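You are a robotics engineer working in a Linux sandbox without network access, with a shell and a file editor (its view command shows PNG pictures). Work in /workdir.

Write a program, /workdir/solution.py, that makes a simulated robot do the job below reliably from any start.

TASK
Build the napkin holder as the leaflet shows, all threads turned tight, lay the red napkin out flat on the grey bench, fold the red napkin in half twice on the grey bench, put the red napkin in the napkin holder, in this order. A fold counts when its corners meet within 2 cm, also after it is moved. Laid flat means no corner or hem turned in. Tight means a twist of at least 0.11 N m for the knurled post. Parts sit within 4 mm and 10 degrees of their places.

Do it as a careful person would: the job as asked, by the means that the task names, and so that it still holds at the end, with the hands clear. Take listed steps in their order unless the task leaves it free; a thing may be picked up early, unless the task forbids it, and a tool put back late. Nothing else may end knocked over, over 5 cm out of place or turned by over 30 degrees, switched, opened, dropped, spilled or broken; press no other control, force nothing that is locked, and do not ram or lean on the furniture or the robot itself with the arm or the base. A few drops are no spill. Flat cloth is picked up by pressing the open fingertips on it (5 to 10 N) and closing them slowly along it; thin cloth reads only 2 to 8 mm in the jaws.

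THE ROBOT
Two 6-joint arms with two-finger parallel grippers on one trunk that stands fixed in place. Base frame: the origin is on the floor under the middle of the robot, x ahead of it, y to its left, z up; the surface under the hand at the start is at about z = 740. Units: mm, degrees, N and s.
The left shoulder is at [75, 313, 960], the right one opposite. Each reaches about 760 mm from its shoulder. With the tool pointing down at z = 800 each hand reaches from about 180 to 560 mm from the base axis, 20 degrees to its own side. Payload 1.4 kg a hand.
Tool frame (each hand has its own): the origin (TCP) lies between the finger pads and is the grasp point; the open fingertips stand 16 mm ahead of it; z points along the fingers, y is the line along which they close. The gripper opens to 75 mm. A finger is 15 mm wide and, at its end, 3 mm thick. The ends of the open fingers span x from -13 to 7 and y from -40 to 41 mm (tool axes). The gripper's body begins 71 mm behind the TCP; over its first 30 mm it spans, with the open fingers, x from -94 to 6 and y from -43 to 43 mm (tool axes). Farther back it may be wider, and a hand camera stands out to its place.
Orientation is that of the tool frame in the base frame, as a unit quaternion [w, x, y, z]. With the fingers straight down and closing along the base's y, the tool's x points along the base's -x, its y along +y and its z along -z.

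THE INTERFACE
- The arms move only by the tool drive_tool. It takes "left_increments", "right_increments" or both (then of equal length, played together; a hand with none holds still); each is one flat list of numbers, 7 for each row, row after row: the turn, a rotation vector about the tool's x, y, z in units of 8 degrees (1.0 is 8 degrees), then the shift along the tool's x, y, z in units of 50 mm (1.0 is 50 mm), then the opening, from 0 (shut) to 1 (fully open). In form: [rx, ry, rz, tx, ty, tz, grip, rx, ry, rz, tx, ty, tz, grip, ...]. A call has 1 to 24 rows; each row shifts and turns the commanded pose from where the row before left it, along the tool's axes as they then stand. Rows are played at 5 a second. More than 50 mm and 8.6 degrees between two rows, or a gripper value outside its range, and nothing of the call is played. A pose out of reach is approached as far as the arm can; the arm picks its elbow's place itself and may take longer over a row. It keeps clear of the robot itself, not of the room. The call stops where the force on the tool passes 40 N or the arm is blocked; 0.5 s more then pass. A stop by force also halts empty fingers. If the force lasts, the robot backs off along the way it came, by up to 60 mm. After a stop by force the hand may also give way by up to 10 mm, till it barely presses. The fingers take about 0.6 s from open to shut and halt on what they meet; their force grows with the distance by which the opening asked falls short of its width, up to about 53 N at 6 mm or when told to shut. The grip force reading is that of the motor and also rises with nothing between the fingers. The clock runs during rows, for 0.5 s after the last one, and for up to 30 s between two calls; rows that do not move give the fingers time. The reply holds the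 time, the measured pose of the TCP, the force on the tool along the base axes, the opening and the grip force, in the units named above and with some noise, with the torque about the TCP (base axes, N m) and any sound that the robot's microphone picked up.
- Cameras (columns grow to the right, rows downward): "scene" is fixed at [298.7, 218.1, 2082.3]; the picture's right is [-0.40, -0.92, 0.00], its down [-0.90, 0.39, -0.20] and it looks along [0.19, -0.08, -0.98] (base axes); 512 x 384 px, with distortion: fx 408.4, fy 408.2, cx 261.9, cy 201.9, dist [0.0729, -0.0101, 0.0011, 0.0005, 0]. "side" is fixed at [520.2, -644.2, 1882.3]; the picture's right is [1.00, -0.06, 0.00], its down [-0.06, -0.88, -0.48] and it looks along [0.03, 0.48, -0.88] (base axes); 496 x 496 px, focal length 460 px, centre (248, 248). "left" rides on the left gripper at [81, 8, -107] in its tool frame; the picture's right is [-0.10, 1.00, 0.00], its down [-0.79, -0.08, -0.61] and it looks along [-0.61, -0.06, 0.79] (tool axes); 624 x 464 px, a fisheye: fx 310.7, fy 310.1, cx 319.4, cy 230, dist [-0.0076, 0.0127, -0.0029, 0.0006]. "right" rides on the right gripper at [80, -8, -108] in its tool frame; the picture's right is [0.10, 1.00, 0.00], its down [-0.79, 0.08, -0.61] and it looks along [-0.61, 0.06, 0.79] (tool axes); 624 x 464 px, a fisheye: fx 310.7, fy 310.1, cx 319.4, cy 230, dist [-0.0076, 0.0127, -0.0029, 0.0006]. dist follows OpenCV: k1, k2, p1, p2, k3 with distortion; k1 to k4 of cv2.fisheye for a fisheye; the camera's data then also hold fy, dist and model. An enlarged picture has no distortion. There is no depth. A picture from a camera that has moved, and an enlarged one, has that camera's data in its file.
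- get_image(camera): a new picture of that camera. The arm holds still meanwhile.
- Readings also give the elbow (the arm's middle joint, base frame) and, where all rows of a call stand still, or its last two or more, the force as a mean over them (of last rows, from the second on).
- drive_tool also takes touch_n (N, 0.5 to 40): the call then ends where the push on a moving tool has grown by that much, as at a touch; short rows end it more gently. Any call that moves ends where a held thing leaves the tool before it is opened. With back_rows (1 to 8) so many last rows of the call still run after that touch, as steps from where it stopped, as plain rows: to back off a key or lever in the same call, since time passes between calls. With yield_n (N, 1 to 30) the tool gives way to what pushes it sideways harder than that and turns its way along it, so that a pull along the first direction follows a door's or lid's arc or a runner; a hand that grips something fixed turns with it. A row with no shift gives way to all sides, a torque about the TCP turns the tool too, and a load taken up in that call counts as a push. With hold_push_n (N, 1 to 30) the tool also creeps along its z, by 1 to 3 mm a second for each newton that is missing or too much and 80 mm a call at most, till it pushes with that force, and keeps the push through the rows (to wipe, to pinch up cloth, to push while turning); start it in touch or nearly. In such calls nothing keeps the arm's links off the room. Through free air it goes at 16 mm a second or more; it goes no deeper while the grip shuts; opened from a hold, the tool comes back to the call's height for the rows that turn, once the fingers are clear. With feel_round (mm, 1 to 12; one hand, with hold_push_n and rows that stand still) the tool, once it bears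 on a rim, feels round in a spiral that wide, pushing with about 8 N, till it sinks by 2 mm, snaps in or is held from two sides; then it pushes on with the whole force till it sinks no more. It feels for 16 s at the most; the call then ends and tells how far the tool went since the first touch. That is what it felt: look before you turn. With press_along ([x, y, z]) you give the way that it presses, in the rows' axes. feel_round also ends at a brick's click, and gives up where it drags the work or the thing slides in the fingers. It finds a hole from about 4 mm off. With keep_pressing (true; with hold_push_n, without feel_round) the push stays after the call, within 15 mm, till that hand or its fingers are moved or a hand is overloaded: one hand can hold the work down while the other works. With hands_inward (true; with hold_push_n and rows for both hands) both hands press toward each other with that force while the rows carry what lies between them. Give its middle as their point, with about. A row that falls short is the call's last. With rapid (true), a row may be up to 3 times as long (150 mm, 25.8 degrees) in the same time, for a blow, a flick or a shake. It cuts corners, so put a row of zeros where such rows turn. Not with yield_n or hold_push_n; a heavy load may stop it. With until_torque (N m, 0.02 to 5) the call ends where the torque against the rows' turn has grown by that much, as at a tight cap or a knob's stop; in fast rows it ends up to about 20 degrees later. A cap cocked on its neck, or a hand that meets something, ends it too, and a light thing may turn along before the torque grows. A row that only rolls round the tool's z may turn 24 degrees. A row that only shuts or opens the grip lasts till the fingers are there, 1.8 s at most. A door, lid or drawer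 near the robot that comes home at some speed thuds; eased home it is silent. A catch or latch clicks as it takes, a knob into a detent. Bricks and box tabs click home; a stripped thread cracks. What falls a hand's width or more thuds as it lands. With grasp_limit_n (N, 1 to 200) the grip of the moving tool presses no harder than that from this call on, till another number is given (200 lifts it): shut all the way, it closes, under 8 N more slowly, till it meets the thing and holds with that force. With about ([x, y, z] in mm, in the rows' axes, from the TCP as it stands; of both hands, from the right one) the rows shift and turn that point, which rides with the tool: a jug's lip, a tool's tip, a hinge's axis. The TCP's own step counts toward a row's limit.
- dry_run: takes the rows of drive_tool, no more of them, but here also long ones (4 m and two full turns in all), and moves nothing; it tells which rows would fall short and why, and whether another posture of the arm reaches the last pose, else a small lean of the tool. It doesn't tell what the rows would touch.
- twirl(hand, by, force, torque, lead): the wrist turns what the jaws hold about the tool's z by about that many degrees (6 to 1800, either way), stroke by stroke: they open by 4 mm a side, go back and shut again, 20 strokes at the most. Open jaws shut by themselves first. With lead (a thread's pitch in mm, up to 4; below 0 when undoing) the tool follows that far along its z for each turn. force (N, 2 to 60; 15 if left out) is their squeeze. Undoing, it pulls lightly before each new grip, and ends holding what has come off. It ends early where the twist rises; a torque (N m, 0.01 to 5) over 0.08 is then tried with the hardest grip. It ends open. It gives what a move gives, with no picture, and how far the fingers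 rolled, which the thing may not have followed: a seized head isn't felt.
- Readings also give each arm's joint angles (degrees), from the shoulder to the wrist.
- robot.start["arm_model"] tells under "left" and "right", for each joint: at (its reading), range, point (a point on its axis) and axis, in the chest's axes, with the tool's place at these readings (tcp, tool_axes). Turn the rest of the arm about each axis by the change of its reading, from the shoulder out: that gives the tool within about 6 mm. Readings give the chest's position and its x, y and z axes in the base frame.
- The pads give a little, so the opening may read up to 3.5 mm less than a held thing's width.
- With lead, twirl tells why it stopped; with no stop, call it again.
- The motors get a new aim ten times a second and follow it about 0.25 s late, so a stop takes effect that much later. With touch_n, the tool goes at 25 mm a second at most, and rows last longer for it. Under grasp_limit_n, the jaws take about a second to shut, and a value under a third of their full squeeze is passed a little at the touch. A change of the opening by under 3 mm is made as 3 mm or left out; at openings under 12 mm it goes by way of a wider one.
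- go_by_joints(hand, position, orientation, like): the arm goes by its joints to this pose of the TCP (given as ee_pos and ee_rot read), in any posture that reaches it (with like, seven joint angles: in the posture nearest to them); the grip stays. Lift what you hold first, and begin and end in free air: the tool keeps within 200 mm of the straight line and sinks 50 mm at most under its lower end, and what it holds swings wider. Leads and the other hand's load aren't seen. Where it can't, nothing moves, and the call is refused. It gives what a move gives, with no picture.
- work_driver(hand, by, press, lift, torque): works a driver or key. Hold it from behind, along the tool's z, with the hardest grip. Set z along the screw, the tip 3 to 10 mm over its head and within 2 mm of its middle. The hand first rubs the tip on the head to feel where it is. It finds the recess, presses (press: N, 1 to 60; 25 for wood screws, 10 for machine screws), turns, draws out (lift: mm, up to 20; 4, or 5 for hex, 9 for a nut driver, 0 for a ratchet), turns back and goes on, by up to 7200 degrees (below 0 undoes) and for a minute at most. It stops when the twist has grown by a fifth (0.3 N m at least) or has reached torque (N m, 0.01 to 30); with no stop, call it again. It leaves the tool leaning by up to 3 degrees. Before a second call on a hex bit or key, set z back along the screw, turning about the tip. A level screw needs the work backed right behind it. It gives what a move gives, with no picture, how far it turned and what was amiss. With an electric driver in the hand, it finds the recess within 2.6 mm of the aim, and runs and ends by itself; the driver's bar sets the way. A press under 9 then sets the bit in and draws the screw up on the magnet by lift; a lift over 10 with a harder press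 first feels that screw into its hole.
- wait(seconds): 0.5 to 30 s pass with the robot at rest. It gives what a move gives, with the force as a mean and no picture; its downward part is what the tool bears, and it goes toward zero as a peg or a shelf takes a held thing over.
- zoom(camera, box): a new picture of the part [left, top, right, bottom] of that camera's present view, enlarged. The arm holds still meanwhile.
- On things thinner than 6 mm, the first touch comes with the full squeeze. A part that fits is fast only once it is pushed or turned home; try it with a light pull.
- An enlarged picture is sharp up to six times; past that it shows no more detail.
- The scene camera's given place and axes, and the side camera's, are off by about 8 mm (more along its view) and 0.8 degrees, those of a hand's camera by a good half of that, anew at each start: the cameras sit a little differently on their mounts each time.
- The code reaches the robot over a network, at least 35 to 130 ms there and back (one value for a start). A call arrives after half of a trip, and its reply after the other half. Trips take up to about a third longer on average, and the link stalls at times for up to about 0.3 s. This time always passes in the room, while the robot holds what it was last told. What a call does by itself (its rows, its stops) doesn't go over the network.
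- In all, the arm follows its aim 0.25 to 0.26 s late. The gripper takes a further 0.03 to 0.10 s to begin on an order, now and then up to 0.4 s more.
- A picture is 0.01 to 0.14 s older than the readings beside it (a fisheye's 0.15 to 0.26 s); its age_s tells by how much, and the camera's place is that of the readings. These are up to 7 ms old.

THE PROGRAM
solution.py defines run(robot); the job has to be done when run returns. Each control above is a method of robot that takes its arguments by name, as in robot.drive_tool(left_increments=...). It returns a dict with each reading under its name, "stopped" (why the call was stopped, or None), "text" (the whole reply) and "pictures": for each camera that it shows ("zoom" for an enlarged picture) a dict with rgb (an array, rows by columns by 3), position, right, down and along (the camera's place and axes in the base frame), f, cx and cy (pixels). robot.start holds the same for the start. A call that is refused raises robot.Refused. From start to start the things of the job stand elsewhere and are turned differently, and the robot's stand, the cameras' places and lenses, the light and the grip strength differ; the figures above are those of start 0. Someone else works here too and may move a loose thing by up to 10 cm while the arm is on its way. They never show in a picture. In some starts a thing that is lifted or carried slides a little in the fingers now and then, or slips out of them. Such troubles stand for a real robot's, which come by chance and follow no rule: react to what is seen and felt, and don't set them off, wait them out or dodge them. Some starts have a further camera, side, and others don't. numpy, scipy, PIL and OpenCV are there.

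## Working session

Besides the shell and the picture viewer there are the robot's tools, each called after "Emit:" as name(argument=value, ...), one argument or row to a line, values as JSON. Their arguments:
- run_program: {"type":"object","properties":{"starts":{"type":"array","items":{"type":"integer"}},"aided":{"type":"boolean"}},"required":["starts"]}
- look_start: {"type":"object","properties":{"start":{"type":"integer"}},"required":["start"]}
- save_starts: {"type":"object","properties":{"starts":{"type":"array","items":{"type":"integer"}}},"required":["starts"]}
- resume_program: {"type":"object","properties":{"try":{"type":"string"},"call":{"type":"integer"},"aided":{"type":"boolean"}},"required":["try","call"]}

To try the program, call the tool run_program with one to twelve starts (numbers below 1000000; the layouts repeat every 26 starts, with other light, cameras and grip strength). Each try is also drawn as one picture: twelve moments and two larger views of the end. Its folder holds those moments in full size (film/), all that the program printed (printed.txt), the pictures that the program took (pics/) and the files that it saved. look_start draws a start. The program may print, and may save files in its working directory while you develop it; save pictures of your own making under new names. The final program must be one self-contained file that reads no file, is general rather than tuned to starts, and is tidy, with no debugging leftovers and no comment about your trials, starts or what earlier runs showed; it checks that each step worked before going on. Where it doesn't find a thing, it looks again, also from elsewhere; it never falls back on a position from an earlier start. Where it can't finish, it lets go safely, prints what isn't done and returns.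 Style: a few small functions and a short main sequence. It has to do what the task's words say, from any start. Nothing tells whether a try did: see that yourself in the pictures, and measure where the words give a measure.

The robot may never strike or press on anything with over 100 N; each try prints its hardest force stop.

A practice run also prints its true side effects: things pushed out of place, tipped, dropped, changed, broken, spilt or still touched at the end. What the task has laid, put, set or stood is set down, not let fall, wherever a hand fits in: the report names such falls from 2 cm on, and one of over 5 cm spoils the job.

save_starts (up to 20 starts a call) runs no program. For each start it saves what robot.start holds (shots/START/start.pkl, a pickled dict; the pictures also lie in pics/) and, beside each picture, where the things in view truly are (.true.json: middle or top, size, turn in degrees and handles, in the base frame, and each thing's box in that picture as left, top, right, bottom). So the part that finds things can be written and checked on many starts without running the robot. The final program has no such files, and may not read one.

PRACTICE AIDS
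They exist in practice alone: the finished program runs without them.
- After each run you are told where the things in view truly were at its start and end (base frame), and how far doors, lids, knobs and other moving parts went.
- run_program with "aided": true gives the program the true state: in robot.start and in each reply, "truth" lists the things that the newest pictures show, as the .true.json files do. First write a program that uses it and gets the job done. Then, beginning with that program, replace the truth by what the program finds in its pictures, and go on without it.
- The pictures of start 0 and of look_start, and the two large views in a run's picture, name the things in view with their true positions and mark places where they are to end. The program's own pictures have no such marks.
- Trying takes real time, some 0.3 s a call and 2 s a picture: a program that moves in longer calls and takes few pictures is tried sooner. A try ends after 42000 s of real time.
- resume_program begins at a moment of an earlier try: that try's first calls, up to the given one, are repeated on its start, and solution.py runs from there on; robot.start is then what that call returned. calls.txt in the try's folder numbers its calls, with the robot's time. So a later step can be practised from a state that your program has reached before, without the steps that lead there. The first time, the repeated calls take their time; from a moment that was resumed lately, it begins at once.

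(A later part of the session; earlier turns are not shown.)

```bash
cd /workdir; sed -n 303,322p runs/168_start211/log.txt | cut -c1-220; echo; sed -n 346,362p runs/167_start77/log.txt | cut -c1-220; sed -n 815,850p runs/168_start211/calls.txt | tr '\n' ';'; ls runs/168_start211/film; grep -h "drag \[\|dragged\|sighted" runs/168_start{210,211,67,72,73,74,75}/log.txt | cut -c1-150
```

```text
n11 open 0.26 share 0.26 size [187. 198.]: sim 1224 real 1987 call 805
STORY 11:<16>
   signs [19. -1.  4.  6. 20.  3. 11.]
STORY e20
STORY drag
   drag [-131.   81.   32.] [ 499.6 -374.5  740. ] 40.343263771785814 [ 440.8 -235.   740. ] 3.10014422013234
   t99 holder 0.99
   [828 stopped] stopped in row 2 (right hand): the force on the tool passed its limit at 40 N (the readings are from after the stop); the commanded pose is now the me
   [830 heard] pop
   dragged True [ 440.9 -253.2  740. ] 1.9780066798188694
   t100 holder 0.99
   sighted [ 448.7 -243.3  740. ] 10.148353589082364
[checkpoint put the napkin in the holder: call 836]
ST laid  11  16 x 173  174  165  165 y -75  -76  -68  -75 z  0  -1  -1  12
[checkpoint n12: call 839]
n12 open 0.26 share 0.26 size [187. 198.]: sim 1259 real 2033 call 839
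STORY 12:<16>
   signs [19. -1.  3.  6. 20.  3. 10.]
STORY e20
STORY drag

[checkpoint n18: call 885]
n18 open 0.26 share 0.25 size [192. 192.]: sim 1357 real 3249 call 885
STORY 18:<14>
   signs [  9.   6. -16.   8.   4.  16.   9.]
STORY e16
STORY drag
   drag [131.  81.  32.] [ 479.8 -331.6  740. ] 112.91275836853384 [ 464.1 -197.6  740. ] 88.9726389096923
   t97 holder 1.00
   [905 heard] pop
   dragged True [ 465.7 -192.5  740. ] 89.85516360619917
   t98 holder 0.99
   sighted [ 443.2 -204.8  740. ] 80.64234503313558
STORY STOW
ST from  11  14 x 191  191  186  179 y  88   84   76   84 z -1   0   6  -1 26 [323. 111. 742.] [ 347. -189.  828.]
   seen left [ 4 -3] 0.91189057 0.9027099609375
   seen right [6 2] 0.86258155 0.909912109375
   floors [(array([-1. ,  1.5,  1.3]), array([-2.,  1., 12.])), (array([-2.3, -1.5,  3.9]), array([-4., -3., 12.]))]
815 1234.0 s drive_tool;816 1235.2 s drive_tool;817 1236.3 s drive_tool;818 1237.5 s drive_tool;819 1238.5 s drive_tool;820 1239.5 s drive_tool;821 1240.4 s drive_tool;822 1241.4 s drive_tool;823 1242.2 s drive_tool;824 1243.2 s drive_tool;825 1244.2 s drive_tool;826 1245.2 s drive_tool;827 1246.1 s drive_tool;828 1247.2 s drive_tool;829 1248.3 s drive_tool;830 1249.5 s drive_tool;831 1250.5 s drive_tool;832 1251.6 s drive_tool;833 1252.8 s drive_tool;834 1253.7 s drive_tool;835 1254.5 s drive_tool;836 1254.7 s get_image;837 1259.2 s drive_tool;838 1259.3 s get_image;839 1259.5 s zoom;840 1261.7 s drive_tool;841 1262.9 s drive_tool;842 1264.1 s drive_tool;843 1264.1 s get_image;844 1265.0 s zoom;845 1265.2 s zoom;846 1265.3 s get_image;847 1265.4 s zoom;848 1267.4 s drive_tool;849 1268.6 s drive_tool;850 1269.9 s drive_tool;00_0s.png
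01_105s.png
02_372s.png
03_728s.png
04_922s.png
05_1080s.png
06_1155s.png
07_1264s.png
08_1282s.png
09_1370s.png
10_1477s.png
11_1497s.png
   drag [131.  81.  32.] [ 487.8 -292.4  740. ] -151.25368080791466 [ 413.4 -315.2  740. ] -165.49150737469972
   dragged True [ 413.3 -315.8  740. ] -165.70952787496935
   sighted [ 422.9 -322.3  740. ] -169.40356870877432
   drag [131. -81.  32.] [ 426.4 -324.2  740. ] -170.5214135301936 [ 414.1 -194.   740. ] 160.4680643241038
   dragged True [ 411.1 -190.9  740. ] 161.07106601830623
   sighted [ 407.4 -195.9  740. ] 161.1310099222561
   drag [-131.  -81.   32.] [ 513.9 -357.3  740. ] 41.84363686365868 [ 501.8 -384.2  740. ] 40.68817299902971
   dragged True [ 500.7 -375.4  740. ] 41.16928378725394
   sighted [ 499.7 -380.8  740. ] 40.23155225238331
   drag [-131.   81.   32.] [ 499.6 -374.5  740. ] 40.343263771785814 [ 440.8 -235.   740. ] 3.10014422013234
   dragged True [ 440.9 -253.2  740. ] 1.9780066798188694
   sighted [ 448.7 -243.3  740. ] 10.148353589082364
drag BUILT17 1:24 r 2:73 H 3:89 s 4:92 s 5:96 i* 6:98 FLAT24 7:98 F 8:(5,12) b-2,1,1 w 9:(11,14) b1,6,7 T [no free way for the left han] 10:(11,14) b1
   drag [-131.  -81.   32.] [ 530.2 -361.3  740. ] 10.044685508843141 [ 473.4 -410.3  740. ] 9.68802215490136
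   dragged True [ 470.  -413.2  740. ] 9.638686359623891
   sighted [ 472.2 -409.7  740. ] 10.599788008787787
   drag [-131.   81.   32.] [ 472.1 -404.2  740. ] 11.266673112052999 [ 403.9 -266.2  740. ] -12.735015071311462
   dragged True [ 399.2 -267.2  740. ] -13.322195129220926
   sighted [ 397.  -273.6  740. ] -13.943797594477173
   drag [131. -81.  32.] [ 397.  -273.6  740. ] -13.943797594477173 [ 433.3 -251.   740. ] -1.5556906471238432
   dragged True [ 434.4 -249.7  740. ] -0.8100102181213181
   sighted [ 432.4 -256.8  740. ] -0.019068246049945423
drag BUILT18 1:27 r 2:74 H 3:100 FLAT23 4:100 F 5:(3,6) b0,1,-0 w 6:(9,11) b9,12,9 T 7:(9,11) b10,12,8 F 8:<14> e24 R 9:<21> e36 [the corners of the s
   drag [-131.  -81.   32.] [ 447.2 -455.9  740. ] -121.15202037909789 [ 362.6 -393.3  740. ] -99.64181453800617
   dragged True [ 369.4 -395.   740. ] -99.14799404322216
   sighted [ 391.2 -386.5  740. ] -90.53722760683205
   drag [131. -81.  32.] [ 391.2 -386.5  740. ] -90.53722760683205 [ 359.8 -396.2  740. ] -96.76287069892345
   dragged True [ 362.3 -398.2  740. ] -96.98418709103177
   sighted [ 369.6 -402.7  740. ] -99.88601532584558
   drag [-131.    76.9   31.5] [ 367.2 -404.3  740. ] -99.71684829864817 [ 417.3 -274.   740. ] -88.66494118078882
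   dragged True [ 419.9 -270.2  740. ] -88.40820874040746
   drag [131. -81.  32.] [ 454.5 -287.   740. ] -74.09512697017247 [ 398.5 -270.6  740. ] -91.60605754662505
   dragged True [ 397.1 -271.6  740. ] -91.57233199574289
   sighted [ 397.9 -272.7  740. ] -92.41454939857815
   drag [-131.   81.   32.] [ 397.9 -272.7  740. ] -92.41454939857815 [ 326.1 -386.5  740. ] -94.36806562512176
   drag [131. -81.  32.] [ 389.5 -243.   740. ] -91.68059233490024 [ 304.  -383.9  740. ] -90.35202998545974
   dragged True [ 296.8 -386.6  740. ] -89.64445224186692
   sighted [ 282.9 -377.8  740. ] -82.2622832003923
drag drag [a rail does not snap in] [a rail has shifted in the ri] [a rail has shifted in the ri] BUILT25 1:30 r 2:33 r 3:38 H 4:92 s 5:92 s 6:96 s 7:
   drag [-131.   81.   32.] [ 456.6 -365.3  740. ] -24.92605570272113 [ 440.3 -418.8  740. ] -10.860168914488145
   dragged True [ 437.9 -419.5  740. ] -11.471546417724019
   sighted [ 430.9 -423.3  740. ] -14.79921739175203
   drag [131.  -76.9  31.5] [ 432.7 -424.6  740. ] -14.075565061291709 [ 369.6 -291.9  740. ] 6.379511971895349
   dragged True [ 362.8 -290.4  740. ] 6.655794661726662
   sighted [ 369.7 -290.7  740. ] 2.373522716446221
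   drag [131.  81.  32.] [ 369.7 -290.7  740. ] 2.373522716446221 [ 409.4 -271.3  740. ] 0.612072328964345
   dragged True [ 406.1 -275.9  740. ] 0.5352421235817695
   sighted [ 399.1 -264.5  740. ] -4.8452182817404985
drag BUILT17 1:30 r 2:34 r 3:77 H 4:96 FLAT24 5:96 F 6:(8,15) b-2,1,-1 w 7:(16,19) b7,7,6 T 8:(15,19) b9,7,6 F 9:<12> e13 drag 10:<12> e13 drag 11:<12
   drag [131.  81.  32.] [ 477.  -284.4  740. ] -147.3196502880565 [ 421.5 -233.5  740. ] -169.74703646491201
   dragged True [ 420.5 -232.6  740. ] -169.59007263500388
   sighted [ 414.5 -230.6  740. ] -167.2584757471753
   drag [-131.  -81.   32.] [ 414.2 -231.1  740. ] -167.1639984140022 [ 407.5 -301.2  740. ] 177.34990651803685
   dragged True [ 405.  -305.5  740. ] 177.76380947078562
   sighted [ 400.2 -299.6  740. ] 174.9477158532979
   drag [131.  81.  32.] [ 400.2 -299.6  740. ] 174.9477158532979 [ 442.2 -209.2  740. ] 152.6749549758547
   dragged True [ 441.9 -212.7  740. ] 152.50671387817994
   sighted [ 439.7 -228.7  740. ] 148.47097148467302
   drag [-131.   81.   32.] [ 439.7 -228.7  740. ] 148.47097148467302 [ 434.1 -166.   740. ] 156.52530060685248
   dragged True [ 435.8 -162.9  740. ] 156.676503637377
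   sighted [ 428.1 -171.4  740. ] 160.26693702180006
drag [the right hand cannot reach ] [the right hand cannot reach ] BUILT19 1:30 drag 2:30 r 3:56 r 4:44 r 5:50 r 6:61 i* 7:61 i* 8:61 r 9:63 H 10:95 s
   drag [-131.  -81.   32.] [ 408.7 -261.2  740. ] -167.75725086161808 [ 373.3 -307.3  740. ] -170.71544676543388
   dragged True [ 371.6 -308.1  740. ] -170.3501151868039
   sighted [ 373.8 -302.8  740. ] -170.82373338558182
   drag [131.   76.9  31.5] [ 371.1 -307.1  740. ] -171.79520225888612 [ 422.5 -202.3  740. ] 169.59036953489834
   dragged True [ 424.4 -198.7  740. ] 171.56287856616618
   sighted [ 419. -218.  740.] 171.25299436939375
drag [the right hand does not see ] [the right hand does not see ] BUILT19 1:26 r 2:52 r 3:53 r 4:64 r 5:68 i* 6:67 i* 7:67 H 8:92 s 9:88 s 10:97 s 11
```

View /workdir/runs/168_start211/film.png

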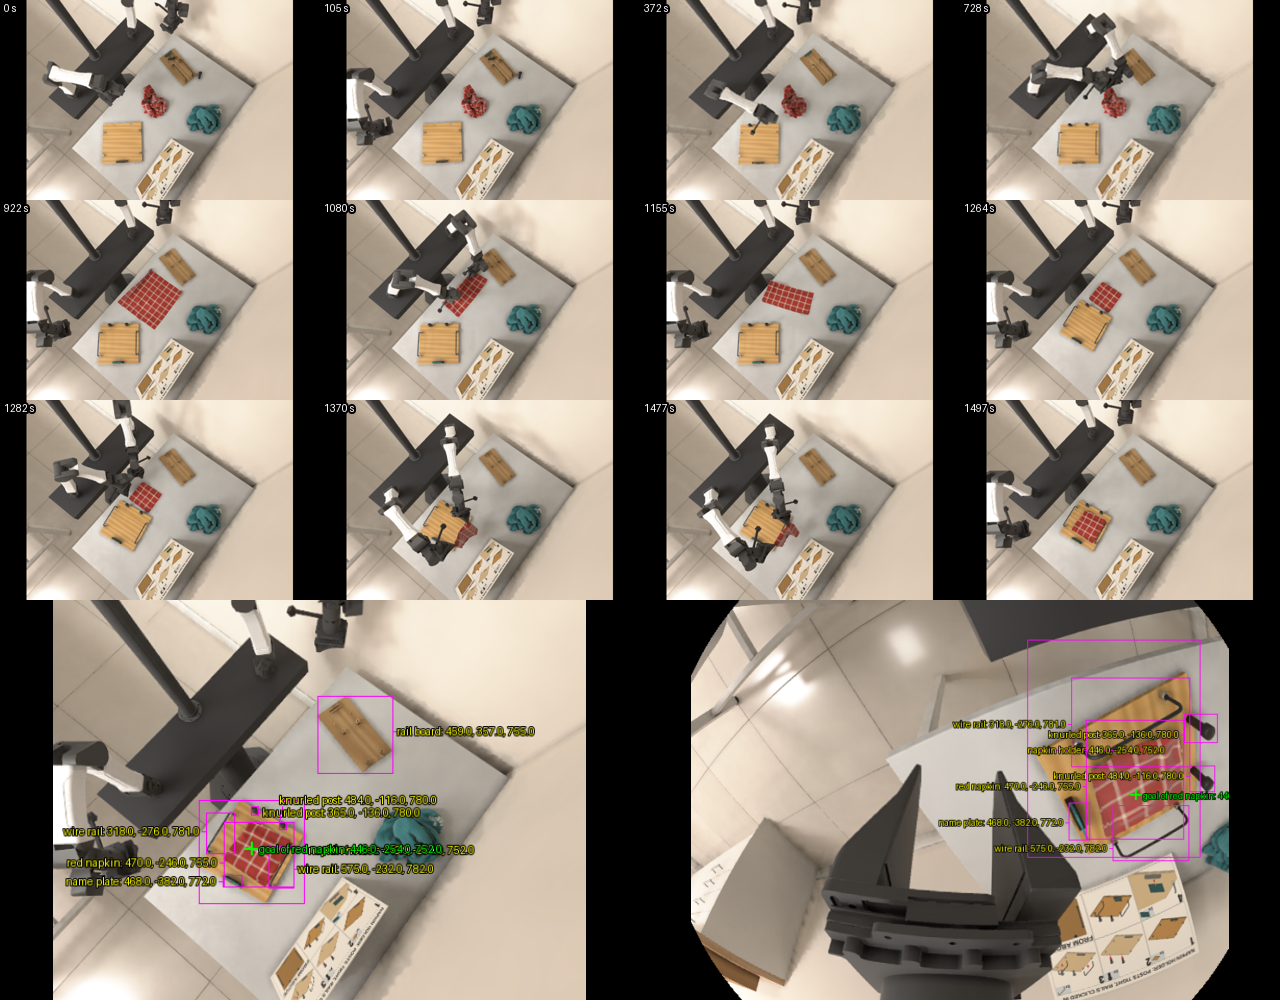

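```bash
cd /workdir; cat src/e_parts.py | sed -n 60,331p
```

```text
    hulls = [(shift(z=20), (0, 33, 18), 2)]
    grips = [g for s in (1, -1) for g in grips_along(shift(y=25 * s, z=32), 4, (0,), np.array((0, 15, 30, 45, 60, 75)) * -s, 10)]
    grips += [g for y in (-24, 24) for g in grips_along(shift(y=y, z=20), 40, (90, -90), (0, 15, -15, 30, -30), 14)]
    last = [g for y in (0, 8, -8, 18, -18) for g in grips_along(shift(y=y, z=30), 4, (0,), (0, 15, -15, 30, -30, 45, -45), 6)]
    rests = [shift(z=2) @ turn(Y, 90) @ shift(z=-20)]
    return Kind("name plate", solids, hulls, grips, last, (0, 180), rests, SLOT_TOP - HOLDER_TOP)


POST, RAIL, PLATE = post_kind(), rail_kind(), plate_kind()


class Part:
    """One part: where it is, its seat in the holder's frame, and its stand, if it has one, in the board's."""

    def __init__(self, kind, seat, stand=None):
        self.kind, self.seat, self.stand, self.balls = kind, seat, stand, kind.balls
        self.pose, self.fast, self.on_board, self.misses = None, False, stand is not None, np.zeros(len(kind.grips))

    def blocks(self):
        return [Block(self.pose @ centre, half, radius) for centre, half, radius in self.kind.hulls]

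    @property
    def middle(self):
        return carry(self.pose, self.kind.middle)


def list_parts(room):
    """The parts in the leaflet's order; rails and plate stand in their places on the board."""
    posts = [Part(POST, shift(x, STUD_Y, HOLDER_TOP)) for x in (-STUD_X, STUD_X)]
    rails = [Part(RAIL, shift(s * SOCKET_X, 0, HOLDER_TOP), shift(35 * s, 59, BOARD_TOP)) for s in (1, -1)]
    plate = Part(PLATE, shift(0, SLOT_Y, HOLDER_TOP) @ turn(Z, 90), shift(0, -128, BOARD_TOP) @ turn(Z, 90))
    room.parts = posts + rails + [plate]
    place_board(room, room.board)


# ---------------------------------------------------------------- finding the parts and what else is on the bench

def shaded(plan, view, balls):
    """The cells of a plan that balls hide from the camera."""
    mask, camera = np.zeros(plan.seen.shape, np.uint8), at(view.pose)
    for ball in balls[balls[:, 2] < camera[2] - 30]:
        scale = (plan.points[0, 0, 2] - camera[2]) / (ball[2] - camera[2])
        row, column = plan.cells(camera + (ball[:3] - camera) * scale)
        cv2.circle(mask, (int(column), int(row)), int((ball[3] * 1.15 + 3) * scale / plan.cell), 1, -1)
    return mask > 0


def bench_plan(room, view, z, cell):
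    """A plan of the bench top, in which what the arms hide counts as unseen."""
    corners = carry(room.bench, box(*np.outer(BENCH_SIZE / 2, (-1, 1)), (0,)))
    shown = view.on_level(box((0, view.size[0] - 1), (0, view.size[1] - 1), (0,))[:, :2], z) if view.hand is None else corners
    plan = Plan(view, z, np.maximum(corners.min(0), shown.min(0)), np.minimum(corners.max(0), shown.max(0)), cell)
    arms = np.concatenate([arm_balls(hand, hand.pose) for hand in room.rig.hands if hand is not view.hand])
    plan.seen &= within(plan.points, room.bench, BENCH_SIZE / 2 - 4) & ~shaded(plan, view, arms)
    return plan


def disc(radius):
    return cv2.getStructuringElement(cv2.MORPH_ELLIPSE, (2 * int(radius) + 1,) * 2)


def heap_blocks(plan, mask, height):
    """Boxes round the large patches of a mask."""
    mask = cv2.morphologyEx(cv2.morphologyEx(np.uint8(mask), cv2.MORPH_CLOSE, disc(16 / plan.cell)), cv2.MORPH_OPEN, disc(20 / plan.cell))
    blocks = []
    for contour in cv2.findContours(mask, cv2.RETR_EXTERNAL, cv2.CHAIN_APPROX_SIMPLE)[0]:
        if cv2.contourArea(contour) * plan.cell ** 2 > 6000:
            middle, size, angle = cv2.minAreaRect(np.float32(plan.place(contour[:, 0, ::-1])))
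            blocks.append(Block(flat_pose(*middle, angle), (*(np.array(size) / 2 - 25), height - 30), 30))
    return blocks


def find_clutter(room):
    """Note the napkin's heap and whatever else stands on the bench as obstacles."""
    plan = bench_plan(room, room.rig.overview(), BENCH_Z, 5.0)
    room.grey = np.median(plan.logs[plan.seen], 0)
    red, yellow, light = bench_colours(plan, room.bench)
    rough = ndimage.maximum_filter(light, 3) - ndimage.minimum_filter(light, 3)
    free = ndimage.binary_erosion(plan.seen, iterations=4) & ~within(plan.points, room.holder, HOLDER_HALF + 15)
    free &= ~within(plan.points, room.board, BOARD_HALF + 15)
    napkin, teal = free & (red > 0.3) & (red > 1.8 * yellow), free & (red < -0.2)
    others = free & ((np.hypot(red, yellow) > 0.2) | (rough > 0.22)) & ~ndimage.binary_dilation(napkin | teal, iterations=5)
    room.heap = heap_blocks(plan, napkin, 34)
    room.clutter = heap_blocks(plan, teal, 90) + heap_blocks(plan, others, 280)


def template(kind, lying, ray, cell):
    """Weights that are positive on a part's outline as seen along a ray, and negative just round it."""
    span = int((np.ptp(kind.points, axis=0).max() / 2 + 30) / cell)
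    mask = np.zeros((2 * span + 1,) * 2, np.uint8)
    for solid in kind.solids:
        points = carry(lying, solid.points)
        flat = points[:, :2] - np.outer(points[:, 2] - 10, ray[:2] / ray[2])
        cv2.fillConvexPoly(mask, cv2.convexHull(np.int32(16 * (flat[:, ::-1] / cell + span))), 1, shift=4)
    band = cv2.dilate(mask, disc(7 / cell)) - mask
    return np.float32(mask / mask.sum() - band / band.sum())


def likeness(room, plan, look):
    """For each cell of a plan, from 0 to 1, how much it looks like a teal or a dark grey thing."""
    logs = plan.logs - room.grey
    red, yellow, light = logs[..., 0] - logs[..., 1], logs[..., 1] - logs[..., 2], logs.mean(-1)
    if look == "teal":
        return np.clip(-red / 0.25, 0, 1)
    shade = np.clip(cv2.morphologyEx(light, cv2.MORPH_CLOSE, disc(20 / plan.cell)), -0.5, 0)
    dark = np.clip(2 * shade - 3 * light - 1.05, 0, 1) * np.clip(2.2 - 8 * np.hypot(red, yellow), 0, 1)
    return cv2.morphologyEx(np.float32(dark), cv2.MORPH_CLOSE, disc(3 / plan.cell))


def spots(room, part, view):
    """The likeliest poses of a part that lies loose in a picture, and how well each fits."""
    kind, plan = part.kind, bench_plan(room, view, BENCH_Z + 12, 1.5)
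    known = [place_balls(p.pose, p.balls) for p in room.parts if p is not part and p.pose is not None and p.kind.look == kind.look]
    known.append(place_balls(room.holder, np.c_[SLOT_MARK, np.full(len(SLOT_MARK), 10)]))
    known += [place_balls(view.tool, hand_balls(view.width))] if view.hand else []
    score = np.float32(np.where(shaded(plan, view, np.concatenate(known)), 0.3, likeness(room, plan, kind.look)) * plan.seen)
    ways = [(turn(Z, yaw) @ rest, 0.7 if i else 1) for i, rest in enumerate(kind.rests) for yaw in range(0, 1 if i else 360, 6)]
    ray = unit(plan.points[plan.seen].mean(0) - at(view.pose))
    best, which = np.zeros(score.shape), np.zeros(score.shape, int)
    for i, (lying, weight) in enumerate(ways):
        fits = weight * cv2.filter2D(score, -1, template(kind, lying, ray, plan.cell), borderType=cv2.BORDER_CONSTANT)
        best, which = np.maximum(best, fits), np.where(fits > best, i, which)
    found = []
    for cell in sorted(map(tuple, np.argwhere((best == ndimage.maximum_filter(best, 21)) & (best > 0.3))), key=lambda cell: -best[cell])[:3]:
        guess = flat_pose(*plan.place(cell), 0) @ ways[which[cell]][0]
        rise = carry(bedded(room, kind, guess), kind.middle)[2] - carry(guess, kind.middle)[2]
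        found.append((best[cell], bedded(room, kind, moved(guess, rise * ray / ray[2]))))
    return found


def bedded(room, kind, where):
    """The pose near a given one in which a loose part rests on the bench and the boards."""
    skin = np.concatenate([np.linspace(*np.split(s.points, 2), 12) for s in kind.solids]).reshape(-1, 3)
    middle, axis = carry(where, kind.middle), np.cross(where[:3, 2], Z)
    best = (np.inf, None)
    for angle in range(-24, 25) if norm(axis) > 0.5 else [0]:
        tilted = pose(middle) @ turn(axis, angle) @ pose(-middle) @ where
        points = carry(tilted, skin)
        floor = BENCH_Z + BOARD_TOP * within(points, room.board, BOARD_HALF) + HOLDER_TOP * within(points, room.holder, HOLDER_HALF)
        lift = (floor - points[:, 2]).max()
        if lift < best[0]:
            best = (lift, moved(tilted, lift * Z))
    return best[1]


def screens(room, view, camera, but):
    """What may hide a part from a camera: the hands, the boards' fittings and the other parts."""
    out = [([room.holder], HOLDER[1:]), ([room.board], BOARD[1:])] + own_hand(view, camera)
    out += [([hand.pose], gripper(hand.width)) for hand in room.rig.hands if view.hand and hand is not view.hand]
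    out += [([p.pose], p.kind.solids) for p in room.parts if p is not but and p.pose is not None]
    far = norm(but.middle - at(view.pose)) + 20
    return [(chain, [s for s in solids if norm(carry(resolve(chain), s.points) - at(view.pose)).min() < far]) for chain, solids in out]


def outskirts(part, margin):
    return carry(part.pose, part.kind.points + margin * np.sign(part.kind.points - part.kind.middle))


def enlarge(room, view, part, margin):
    return room.rig.zoom(view, outskirts(part, margin), 104 if view.hand else 86)


def match(room, part, near, mm, degrees, axes=np.eye(4)):
    """How well a picture shows a part near its pose, which is doubtful by so much along and about the axes; and the pose that fits best."""
    middle, chance = pose(part.middle, axes), np.random.default_rng(0)
    camera = [near.tool, near.hand.mount] if near.hand else [near.pose]
    hiding, reach = screens(room, near, camera, part), 2 * np.max(mm) * near.focal[0] / norm(part.middle - at(near.pose))
    whole = len(Sight(near, camera, [part.pose], part.kind.solids).contour(4.0)[0])
    best = (0.0, part.pose)
    for attempt in range(8):
        guess = Unknown(middle, mm, degrees)
        guess.step = chance.normal(0, 0.6 * (attempt > 1), 6)
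        sight = Sight(near, camera, [guess, inv(middle) @ part.pose], part.kind.solids, hiding)
        share = fit([sight], [guess], np.geomspace(np.clip(reach / (3 if attempt else 1), 6, 90), 2, 10))
        share *= min(1, sight.expected / max(40, 0.2 * whole))
        if share > best[0]:
            best = (share, resolve(sight.body))
        if best[0] > 0.8 or (attempt > 1 and best[0] < 0.3):
            break
    trace(sight, f"{part.kind.name} {best[0]:.2f} a{attempt}")
    return best


def measure(room, part, view, mm, degrees, axes=np.eye(4), least=0.62):
    """Correct a part's pose from a picture; tells whether it was seen."""
    share, found = match(room, part, enlarge(room, view, part, 2 * np.max(mm) + 3), mm, degrees, axes)
    if share > least:
        part.pose = found
        print("      ", truth_of(room, part))
    return share > least


def sight_board(room, view):
    """How well a hand's camera shows the parts board about where it lay, and the pose that fits best."""
    camera, board = [view.tool, view.hand.mount], Unknown(room.board, (9, 9, 4), (1.5, 1.5, 2.5))
    sight = Sight(view, camera, [board], BOARD, own_hand(view, camera) + [([board, p.stand], p.kind.solids) for p in room.parts if p.on_board])
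    share = fit([sight], [board], WIDE_SEARCH)
    trace(sight, f"board {share:.2f}")
    return share, board.value


def right_way_up(view, plate):
    """Of the two poses that fit a name plate's outline, the one with the pale lettering in its upper half."""
    lettering = box((0,), np.linspace(-24, 24, 25), np.linspace(23, 30, 6))
    return min((plate, plate @ shift(z=40) @ turn(X, 180)), key=lambda t: sample(tone(view, "teal"), view.project(carry(t, lettering))[None]).mean())


def spot(room, part, view, whole):
    """Look for a loose part in a picture, which is all or a piece of the whole; tells whether it was seen."""
    last, best = part.pose, (1.1, None)
    for likely, part.pose in spots(room, part, view):
        near = enlarge(room, whole, part, 13)
        share, found = match(room, part, near, (*[2 + min(room.mishaps, 3)] * 2, 2), (5, 5, 6))
        found = found if share > 0.62 else part.pose
        found = right_way_up(near, found) if part.kind is PLATE else found
        best = max(best, (likely + share, bedded(room, part.kind, found)), key=lambda option: option[0])
        if best[0] > 1.3:
            break
    part.pose = last if best[1] is None else best[1]
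    return best[1] is not None


def search(room, part):
    """Find a loose part: first round where it was, then all over the bench, last with the hands' cameras."""
    rig, last = room.rig, room.board if part.pose is None else part.pose
    park(room, *rig.hands)
    places = [room.board @ part.stand, room.holder @ part.seat] if part.stand is not None else []
    for place in places:
        part.pose, part.on_board = place, place is places[0]
        if measure(room, part, rig.overview(), (4, 4, 1), (2, 2, 3), least=0.3 if part.kind is PLATE else 0.62):
            part.pose = place
            return
    part.pose = None
    for by_hand, centre in itertools.product((False, True), [at(last), *carry(room.bench, box((-200, 160), (380, 0, -380), (0,)))]):
        if by_hand:
            view = whole = look_at(room, rig.left if centre[1] > 0 else rig.right, centre * [1, 1, 0] + BENCH_Z * Z, 330)
        else:
            whole = rig.overview()
            view = rig.zoom(whole, centre * [1, 1, 0] + box((-250, 250), (-250, 250), (BENCH_Z,)))
        if spot(room, part, view, whole):
            return
    part.pose = last
    raise Mishap(f"a {part.kind.name} is nowhere to be seen")


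def place_holder(room, seen):
    room.holder = flat_pose(*at(seen)[:2], heading(seen[:3, 0]))
    for part in room.parts:
        if part.fast:
            part.pose = room.holder @ part.seat


def place_board(room, board):
    room.board = board
    for part in room.parts:
        if part.on_board:
            part.pose = board @ part.stand


def relocate_boards(room):
    holder, board = find_boards(room)
    if np.any(np.array(apart(holder, room.holder)) > (8, 2)):
        place_holder(room, holder)
    if np.any(np.array(apart(board, room.board)) > (8, 2.5)):
        place_board(room, board)


def relocate(room):
    """Look anew at the whole bench, where things may have been moved."""
    relocate_boards(room)
    park(room, *room.rig.hands)
    find_clutter(room)
```

```bash
cd /workdir; cat src/g_cloth.py; cat dev/devtail.py | head -90
```

```text
# ---------------------------------------------------------------- seeing the napkin

NAPKIN, DIAGONAL, CLOTH_Z = 375.0, 530.0, BENCH_Z + 2
STRIPES, FIRST_STRIPE, UNEVEN = 50.0, 38.5, 3.7  # from stripe to stripe; from a hem to the first, and how much more or less at opposite hems
# A kink of the outline. `true` is near 1 at a flat corner of the napkin, and `likely` also at one of which just the plain end shows.
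Tip = collections.namedtuple("Tip", "place ways angle true likely")
CURLED = 111.0  # a true corner whose outline is blunter has curled up or under


def redness(logs):
    """High on the napkin, low on its stripes, and about nil on grey and on wood."""
    return logs @ np.float32([1.0, -1.7, 0.7])


def square_to(way):
    return np.array([-way[1], way[0]])


def strip(start, way, steps, aside):
    """Points at steps along a way, each in a row that reaches aside."""
    return start + steps[:, None, None] * way + aside


def stripe_wave(reds, steps):
    """The stripes of a strip as a complex wave, whose angle tells where they lie."""
    profile = reds.mean(1)
    return (profile.mean() - profile) @ np.exp(2j * np.pi * steps / STRIPES)


def wave_shift(wave):
    return np.angle(wave) * STRIPES / (2 * np.pi)


class Cloth:
    """The napkin as it lies in a plan of the bench."""

    def __init__(self, plan, grey):
        self.plan, self.level, cell = plan, plan.points[0, 0, 2], plan.cell
        red = redness(plan.logs - grey)
        self.red = red = (red - np.median(red[plan.seen & (red < 0.2)])) * plan.seen
        strong = cv2.morphologyEx(np.uint8(red > 0.35), cv2.MORPH_OPEN, disc(3 / cell))
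        mask = cv2.morphologyEx(strong, cv2.MORPH_CLOSE, disc(16 / cell)) | cv2.dilate(strong, disc(16 / cell)) & (red > 0.08)
        mask = np.uint8(cv2.GaussianBlur(np.float32(mask), (0, 0), 2 / cell) > 0.7)
        contour = max(cv2.findContours(mask, cv2.RETR_EXTERNAL, cv2.CHAIN_APPROX_NONE)[0], key=cv2.contourArea, default=None)
        require(contour is not None and cv2.contourArea(contour) * cell ** 2 > 8000, "the napkin is not in sight")
        self.mask = cv2.drawContours(np.zeros_like(mask), [contour], 0, 1, -1)
        self.depth = cv2.distanceTransform(self.mask, cv2.DIST_L2, 5) * cell
        self.share = self.mask.sum() * (cell / NAPKIN) ** 2
        self.centre = plan.place(np.argwhere(self.mask).mean(0))
        line = ndimage.gaussian_filter1d(plan.place(contour[:, 0, ::-1]), 1.5, axis=0, mode="wrap")
        gone = np.r_[0, np.cumsum(norm(np.diff(line, axis=0)))]
        self.outline = np.stack([np.interp(np.arange(0, gone[-1]), gone, c) for c in line.T], -1)
        slope = sum(part * cv2.Sobel(cv2.GaussianBlur(red, (0, 0), 1.5 / cell), -1, *order) for part, order in ((1, (0, 1)), (1j, (1, 0))))
        self.weave = slope ** 4 / (np.abs(slope) ** 2 + 1e-6) * (self.depth > 5)

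    def read(self, image, points):
        cells = self.plan.cells(points)[..., ::-1]
        return sample(np.float32(image), cells.reshape(len(cells), -1, 2)).reshape(cells.shape[:-1])

    def squareness(self, where, way):
        """From -1 to 1, how well the stripes in a part of the plan run along and across a direction."""
        weave = self.weave[where]
        return (weave.sum() / complex(*unit(way)) ** 4).real / (np.abs(weave).sum() + 1e-3)

    def tips(self, arm=26):
        ahead, behind = (unit(np.roll(self.outline, s, 0) - self.outline) for s in (-arm, arm))
        angles = np.degrees(np.arccos(np.clip((ahead * behind).sum(1), -1, 1)))
        angles[self.read(self.mask, self.outline + 8 * unit(ahead + behind)) < 0.5] = 180
        kinks = np.flatnonzero((angles == ndimage.minimum_filter1d(angles, arm, mode="wrap")) & (angles < 155))
        halves = (np.roll(kinks, -1) - kinks) % len(angles) // 2
        dog_ears = [self.tip((i + half) % len(angles), 150, half + 10) for i, half in zip(kinks, halves) if half < 35 and angles[i] > CURLED]
        return [self.tip(i, angles[i], 8 if angles[i] < CURLED else 24) for i in kinks] + [tip for tip in dog_ears if tip.true > 0.4]

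    def tip(self, index, angle, skip):
        """Judged by the outline to both sides of a point, from `skip` away on."""
        sides = [np.take(self.outline, index + s * (skip + np.arange(44)), 0, mode="wrap") for s in (1, -1)]
        ways = np.array([unit(side[22:].mean(0) - side[:22].mean(0)) for side in sides])
        bent = max(np.ptp(side @ square_to(way)) for side, way in zip(sides, ways))
        place = sides[0].mean(0) + ways[0] * np.linalg.lstsq(np.c_[ways[0], -ways[1]], sides[1].mean(0) - sides[0].mean(0), rcond=None)[0][0]
        stripes = self.squareness(norm(self.plan.points[..., :2] - place) < 70, turn(Z, 45)[:2, :2] @ ways.sum(0))
        steps = np.arange(STRIPES) + max(12, 2 * skip - 36)
        tucks = [wave_shift(stripe_wave(self.read(self.red, strip(place, way, steps, steps[::4, None] * other)), steps - FIRST_STRIPE)) for way, other in (ways, ways[::-1])]
        flaws = np.array([abs(ways[0] @ ways[1]) / 0.35, bent / 7, norm(place - self.outline[index]) / (1.5 * skip), (1 - stripes) / 0.7, *np.divide(tucks, 9)])
        true, inside = np.exp(-(flaws ** 4).sum()), self.depth > 2.5
        plain = np.percentile(np.r_[0, self.red[inside & (norm(self.plan.points[..., :2] - self.outline[index]) < 20)]], 8) / np.percentile(self.red[inside], 75)
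        return Tip(place if flaws[2] < 0.7 else self.outline[index], ways, angle, true, max(true, 1 / (1 + np.exp(1 + angle / 40 - 4.6 * plain))))

    def rectangle(self):
        """The pose of the smallest rectangle round the napkin, with y along its longer sides, and its size."""
        middle, size, angle = cv2.minAreaRect(np.float32(self.outline))
        return flat_pose(*middle, angle + 90 * (size[0] > size[1])), np.sort(size)

    def side(self, way):
        """The rectangle's axis that is nearest to a direction, its middle, and its half size along that axis."""
        frame, size = self.rectangle()
        axis = np.abs(way @ frame[:2, :2]).argmax()
        return frame[:2, axis] * np.sign(frame[:2, axis] @ way), at(frame)[:2], size[axis] / 2

    def corner(self, way):
        return self.outline[np.argmax(self.outline @ way)]

    def edge(self, near, outward):
        """Where a line through a point near the outline leaves the napkin."""
        line = near + np.arange(25, -60, -0.5)[:, None] * outward
        return line[np.argmax(self.read(self.mask, line) > 0.5)]

    def bow(self, a, b):
        """How far the outline strays from the straight line between two of its points."""
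        return norm(np.linspace(a, b, 24)[:, None] - self.outline).min(1).max()

    def order(self, patch=27, play=3):
        """Up to 1, how well the stripes repeat all over the top layer. They do not where a part of it has flipped over."""
        (frame, size), period = self.rectangle(), int(STRIPES / 2)
        points = np.dstack(np.meshgrid(*(np.arange(8 - half, half - 8, 2) for half in size / 2))) @ frame[:2, :2].T + frame[:2, 3]
        red = cv2.GaussianBlur(self.read(self.red, points), (0, 0), 1.5)
        return min((cv2.matchTemplate(np.pad(image, play, "edge")[i + period:, j:][:patch + 2 * play, :patch + 2 * play], image[i:, j:][:patch, :patch].copy(),
                                      cv2.TM_CCOEFF_NORMED).max()
                    for image in (red, red.T) for i in range(0, len(image) - period - patch, 3) for j in range(0, image.shape[1] - patch, 3)), default=0)

    def margin(self, way, aside=0.0):
        """How far the top layer's first stripe is from the edge that lies in a direction."""
        (outward, middle, half), steps = self.side(way), np.arange(22, 22 + 2 * STRIPES)
        edge = self.edge(middle + half * outward + aside * square_to(outward), outward)
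        reds = self.read(self.red, strip(edge, -outward, steps, np.arange(-15, 16, 3)[:, None] * square_to(outward)))
        return STRIPES + wave_shift(stripe_wave(reds, steps))


def in_holder(room, places):
    return within(places @ np.eye(2, 3), room.holder, HOLDER_HALF)


def level(room, place):
    """The height of cloth that lies at a place, on the bench or in the holder."""
    return CLOTH_Z + HOLDER_TOP * in_holder(room, place)


def find_napkin(room):
    """Look at the napkin from above, with the hands out of the way."""
    park(room, *room.rig.hands)
    wide = room.rig.overview()
    rough = Cloth(bench_plan(room, wide, CLOTH_Z, 2.0), room.grey)
    low, high = rough.outline.min(0) - 30, rough.outline.max(0) + 30
    near = room.rig.zoom(wide, box(*zip(low, high), (CLOTH_Z,)))
    return Cloth(Plan(near, level(room, rough.centre), low, high, 1.0), room.grey)


def lies_still(room, cloth):
    """Whether no red shows from above beside the place where the napkin lay."""
    plan = bench_plan(room, room.rig.overview(), CLOTH_Z, 3.0)
    red = plan.points[cv2.erode(np.uint8((redness(plan.logs - room.grey) > 0.5) & plan.seen), disc(1)) > 0][:, :2]
    return sum(cv2.pointPolygonTest(np.float32(cloth.outline[::4]), tuple(point), True) < -10 for point in red) * plan.cell ** 2 < 1000


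def seen_shift(hand, cloth, pinch, guess, reach=18):
    """How far the hand's own camera finds the cloth round a pinch from where the plan has it. Raised cloth matches less well, and seems
    to lie farther from the camera; for an even pinch, only the shift along the closing way is then taken."""
    view = hand.picture()
    plan = Plan(view, cloth.level, pinch.place + guess[:2] - 64, pinch.place + guess[:2] + 64, 1.0)
    valid = plan.seen & ~shaded(plan, view, place_balls(hand.pose, hand_balls(hand.width)[:-8]))
    points = np.dstack(np.mgrid[:128 + 2 * reach, :128 + 2 * reach]) + plan.low - reach - guess[:2]
    scores = cv2.matchTemplate(cloth.read(cloth.red, points), cv2.GaussianBlur(redness(plan.logs), (0, 0), 1.5), cv2.TM_CCOEFF_NORMED, mask=np.uint8(valid))
    best = np.unravel_index(np.nan_to_num(scores).argmax(), scores.shape)
    print("   seen", hand.name, reach - np.array(best), scores[best], valid.mean())
    trusted = np.outer(pinch.closing, pinch.closing) if pinch.even and scores[best] < 0.93 else np.eye(2)
    return guess + np.r_[trusted @ (reach - np.array(best)), 0.0] * (scores[best] > (0.96 if pinch.brim and guess.any() else 0.75))


def off_middle(hand, cloth, pinch):
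    """By the stripes in the hand's picture, how far along its closing way the shut jaws stand from the cloth's point that was to be pinched."""
    view, tip, steps = hand.picture(), carry(hand.pose, FINGERTIPS)[:2], 27 + hand.width / 2 + np.arange(STRIPES)
    aside = np.arange(0, 16, 2)[:, None] * square_to(pinch.closing) * np.sign(square_to(pinch.closing) @ (cloth.centre - pinch.place))
    pulls = []
    for way in (pinch.closing, -pinch.closing):
        pixels = view.project(np.pad(strip(tip, way, steps, aside), [(0, 0), (0, 0), (0, 1)], constant_values=CLOTH_Z))
        seen = stripe_wave(redness(np.log(sample(view.rgb, pixels) + 20.0)), steps)
        planned = stripe_wave(cloth.read(cloth.red, strip(pinch.place, way, steps + pinch.opening / 2 - 2, aside)), steps)
        pulls.append(wave_shift(planned / seen))
    return (pulls[0] - pulls[1]) / 2


import pickle as _pk, time as _tm
np.set_printoptions(precision=1, suppress=True, linewidth=170)
class _Log:
    """dev wrapper: records every call"""
    def __init__(s, robot):
        s._r = robot; s.start = robot.start; s.Refused = robot.Refused; s.n = 0; s.last = robot.start; s.truth = robot.start.get('truth', [])
        s.f = open('calls.pkl', 'wb'); _pk.dump(('start', {}, robot.start), s.f); s.t0 = _tm.time()
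    def __getattr__(s, name):
        def call(**k):
            r = getattr(s._r, name)(**k); s.n += 1; s.last = r
            if 'truth' in r: s.truth = r['truth']
            _pk.dump((name, k, r), s.f); s.f.flush()
            if r.get('stopped'): print('   [%d stopped] %s' % (s.n, r['stopped'][:150]))
            for key in r:
                if 'sound' in key or 'heard' in key: print('   [%d %s] %s' % (s.n, key, r[key]))
            return r
        return call
def things(rig, name):
    return [t for t in rig.robot.truth if t['name'] == name]
class _P(_pk.Pickler):
    def persistent_id(s, o):
        if isinstance(o, _Log): return 'robot'
        if isinstance(o, type) and globals().get(o.__name__) is o: return 'G:' + o.__name__
    def reducer_override(s, o):
        if globals().get(type(o).__name__) is type(o) and not isinstance(o, (_Log, tuple)):
            d = dict(o.__dict__)
            if isinstance(o, View): d['tones'] = {}
            return (object.__new__, (type(o),), d)
        return NotImplemented
def checkpoint(room, name, extra=None):
    n = room.rig.robot.n
    with open(f'ck_{n}.pkl', 'wb') as f: _P(f).dump((room, extra, n))
    print(f'[checkpoint {name}: call {n}]')
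def restore(robot, run, n):
    class U(_pk.Unpickler):
        def persistent_load(s, i): return robot if i == 'robot' else globals()[i[2:]]
    room, extra, robot.n = U(open(f'/workdir/runs/{run}/ck_{n}.pkl', 'rb')).load()
    return room, extra
def keep(view, name):
    cv2.imwrite(name + '.png', view.rgb[..., ::-1])
    d = {k: v for k, v in view.__dict__.items() if k not in ('tones', 'hand')}; d['hand'] = view.hand.name if view.hand else None
    _pk.dump(d, open(name + '.pk', 'wb'))
import os as _os
def start_no(): return int(_os.getcwd().split('start')[-1].split('_')[0])
def surveyed(robot):
    """dev: survey with cache per start number"""
    path = f'/workdir/cache/{start_no()}.pkl'
    room = Room(robot); rig = room.rig
    if _os.path.exists(path):
        d = _pk.load(open(path, 'rb'))
        room.bench, room.holder, room.board, rig.scene_pose = d['room']
        for h in rig.hands: h.offsets, h.base, h.mount = d[h.name]
        for h in rig.hands: h.follow(h.arc(rest_pose(h)) + [rest_pose(h)])
    else:
        survey(room)
        _pk.dump({'room': (room.bench, room.holder, room.board, rig.scene_pose), **{h.name: (h.offsets, h.base, h.mount) for h in rig.hands}}, open(path, 'wb'))
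    robot.get_image(camera='scene')
    t = [t for t in robot.truth if t['name'] == 'napkin holder' and 'centre' in t]
    b = [t for t in robot.truth if t['name'] == 'rail board']
    room.off = np.zeros(3)
    if t: room.off[:2] = (at(room.holder) - t[0]['centre'])[:2] if not b else ((at(room.holder) - t[0]['centre'] + at(room.board) - b[0]['centre']) / 2)[:2]
    return room
def true_corners(room):
    room.rig.robot.get_image(camera='scene')
    n = things(room.rig, 'red napkin')[0]
    return np.array(n['own_corners']) + room.off, n['lies_open']
def see(room, name=None, low=(180, -330), high=(760, 400)):
    rig = room.rig; v = rig.overview()
    if not hasattr(room, 'grey'):
        P = Plan(v, 740, (0, -900), (1000, 600), 10.0); room.grey = np.median(P.logs[P.seen & within(P.points, room.bench, BENCH_SIZE / 2)], 0)
    z = rig.zoom(v, box((low[0], high[0]), (low[1], high[1]), (740,)))
    z.truth = [t for t in rig.robot.truth if t['name'] == 'red napkin']; z.grey = room.grey; z.off = room.off
    if name: keep(z, name)
    return Cloth(room, z)
def clock(room, what):
    print(f'{what}: sim {room.rig.reply["time"]:.0f} real {_tm.time() - room.rig.robot.t0:.0f} call {room.rig.robot.n}')
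import traceback as _tb, builtins as _bi
_logf = open('log.txt', 'w')
def print(*a, **k):
    _bi.print(*a, file=_logf, flush=True)
def say(*a):
    print(*a); _bi.print(*a)
def guard(f):
    def run(robot):
        try: f(_Log(robot))
        except Exception as e:
            print(_tb.format_exc()); say('EXC', repr(e)[:150], [f'{x.name}:{x.lineno}' for x in _tb.extract_tb(e.__traceback__)[-4:]])
    return run
```

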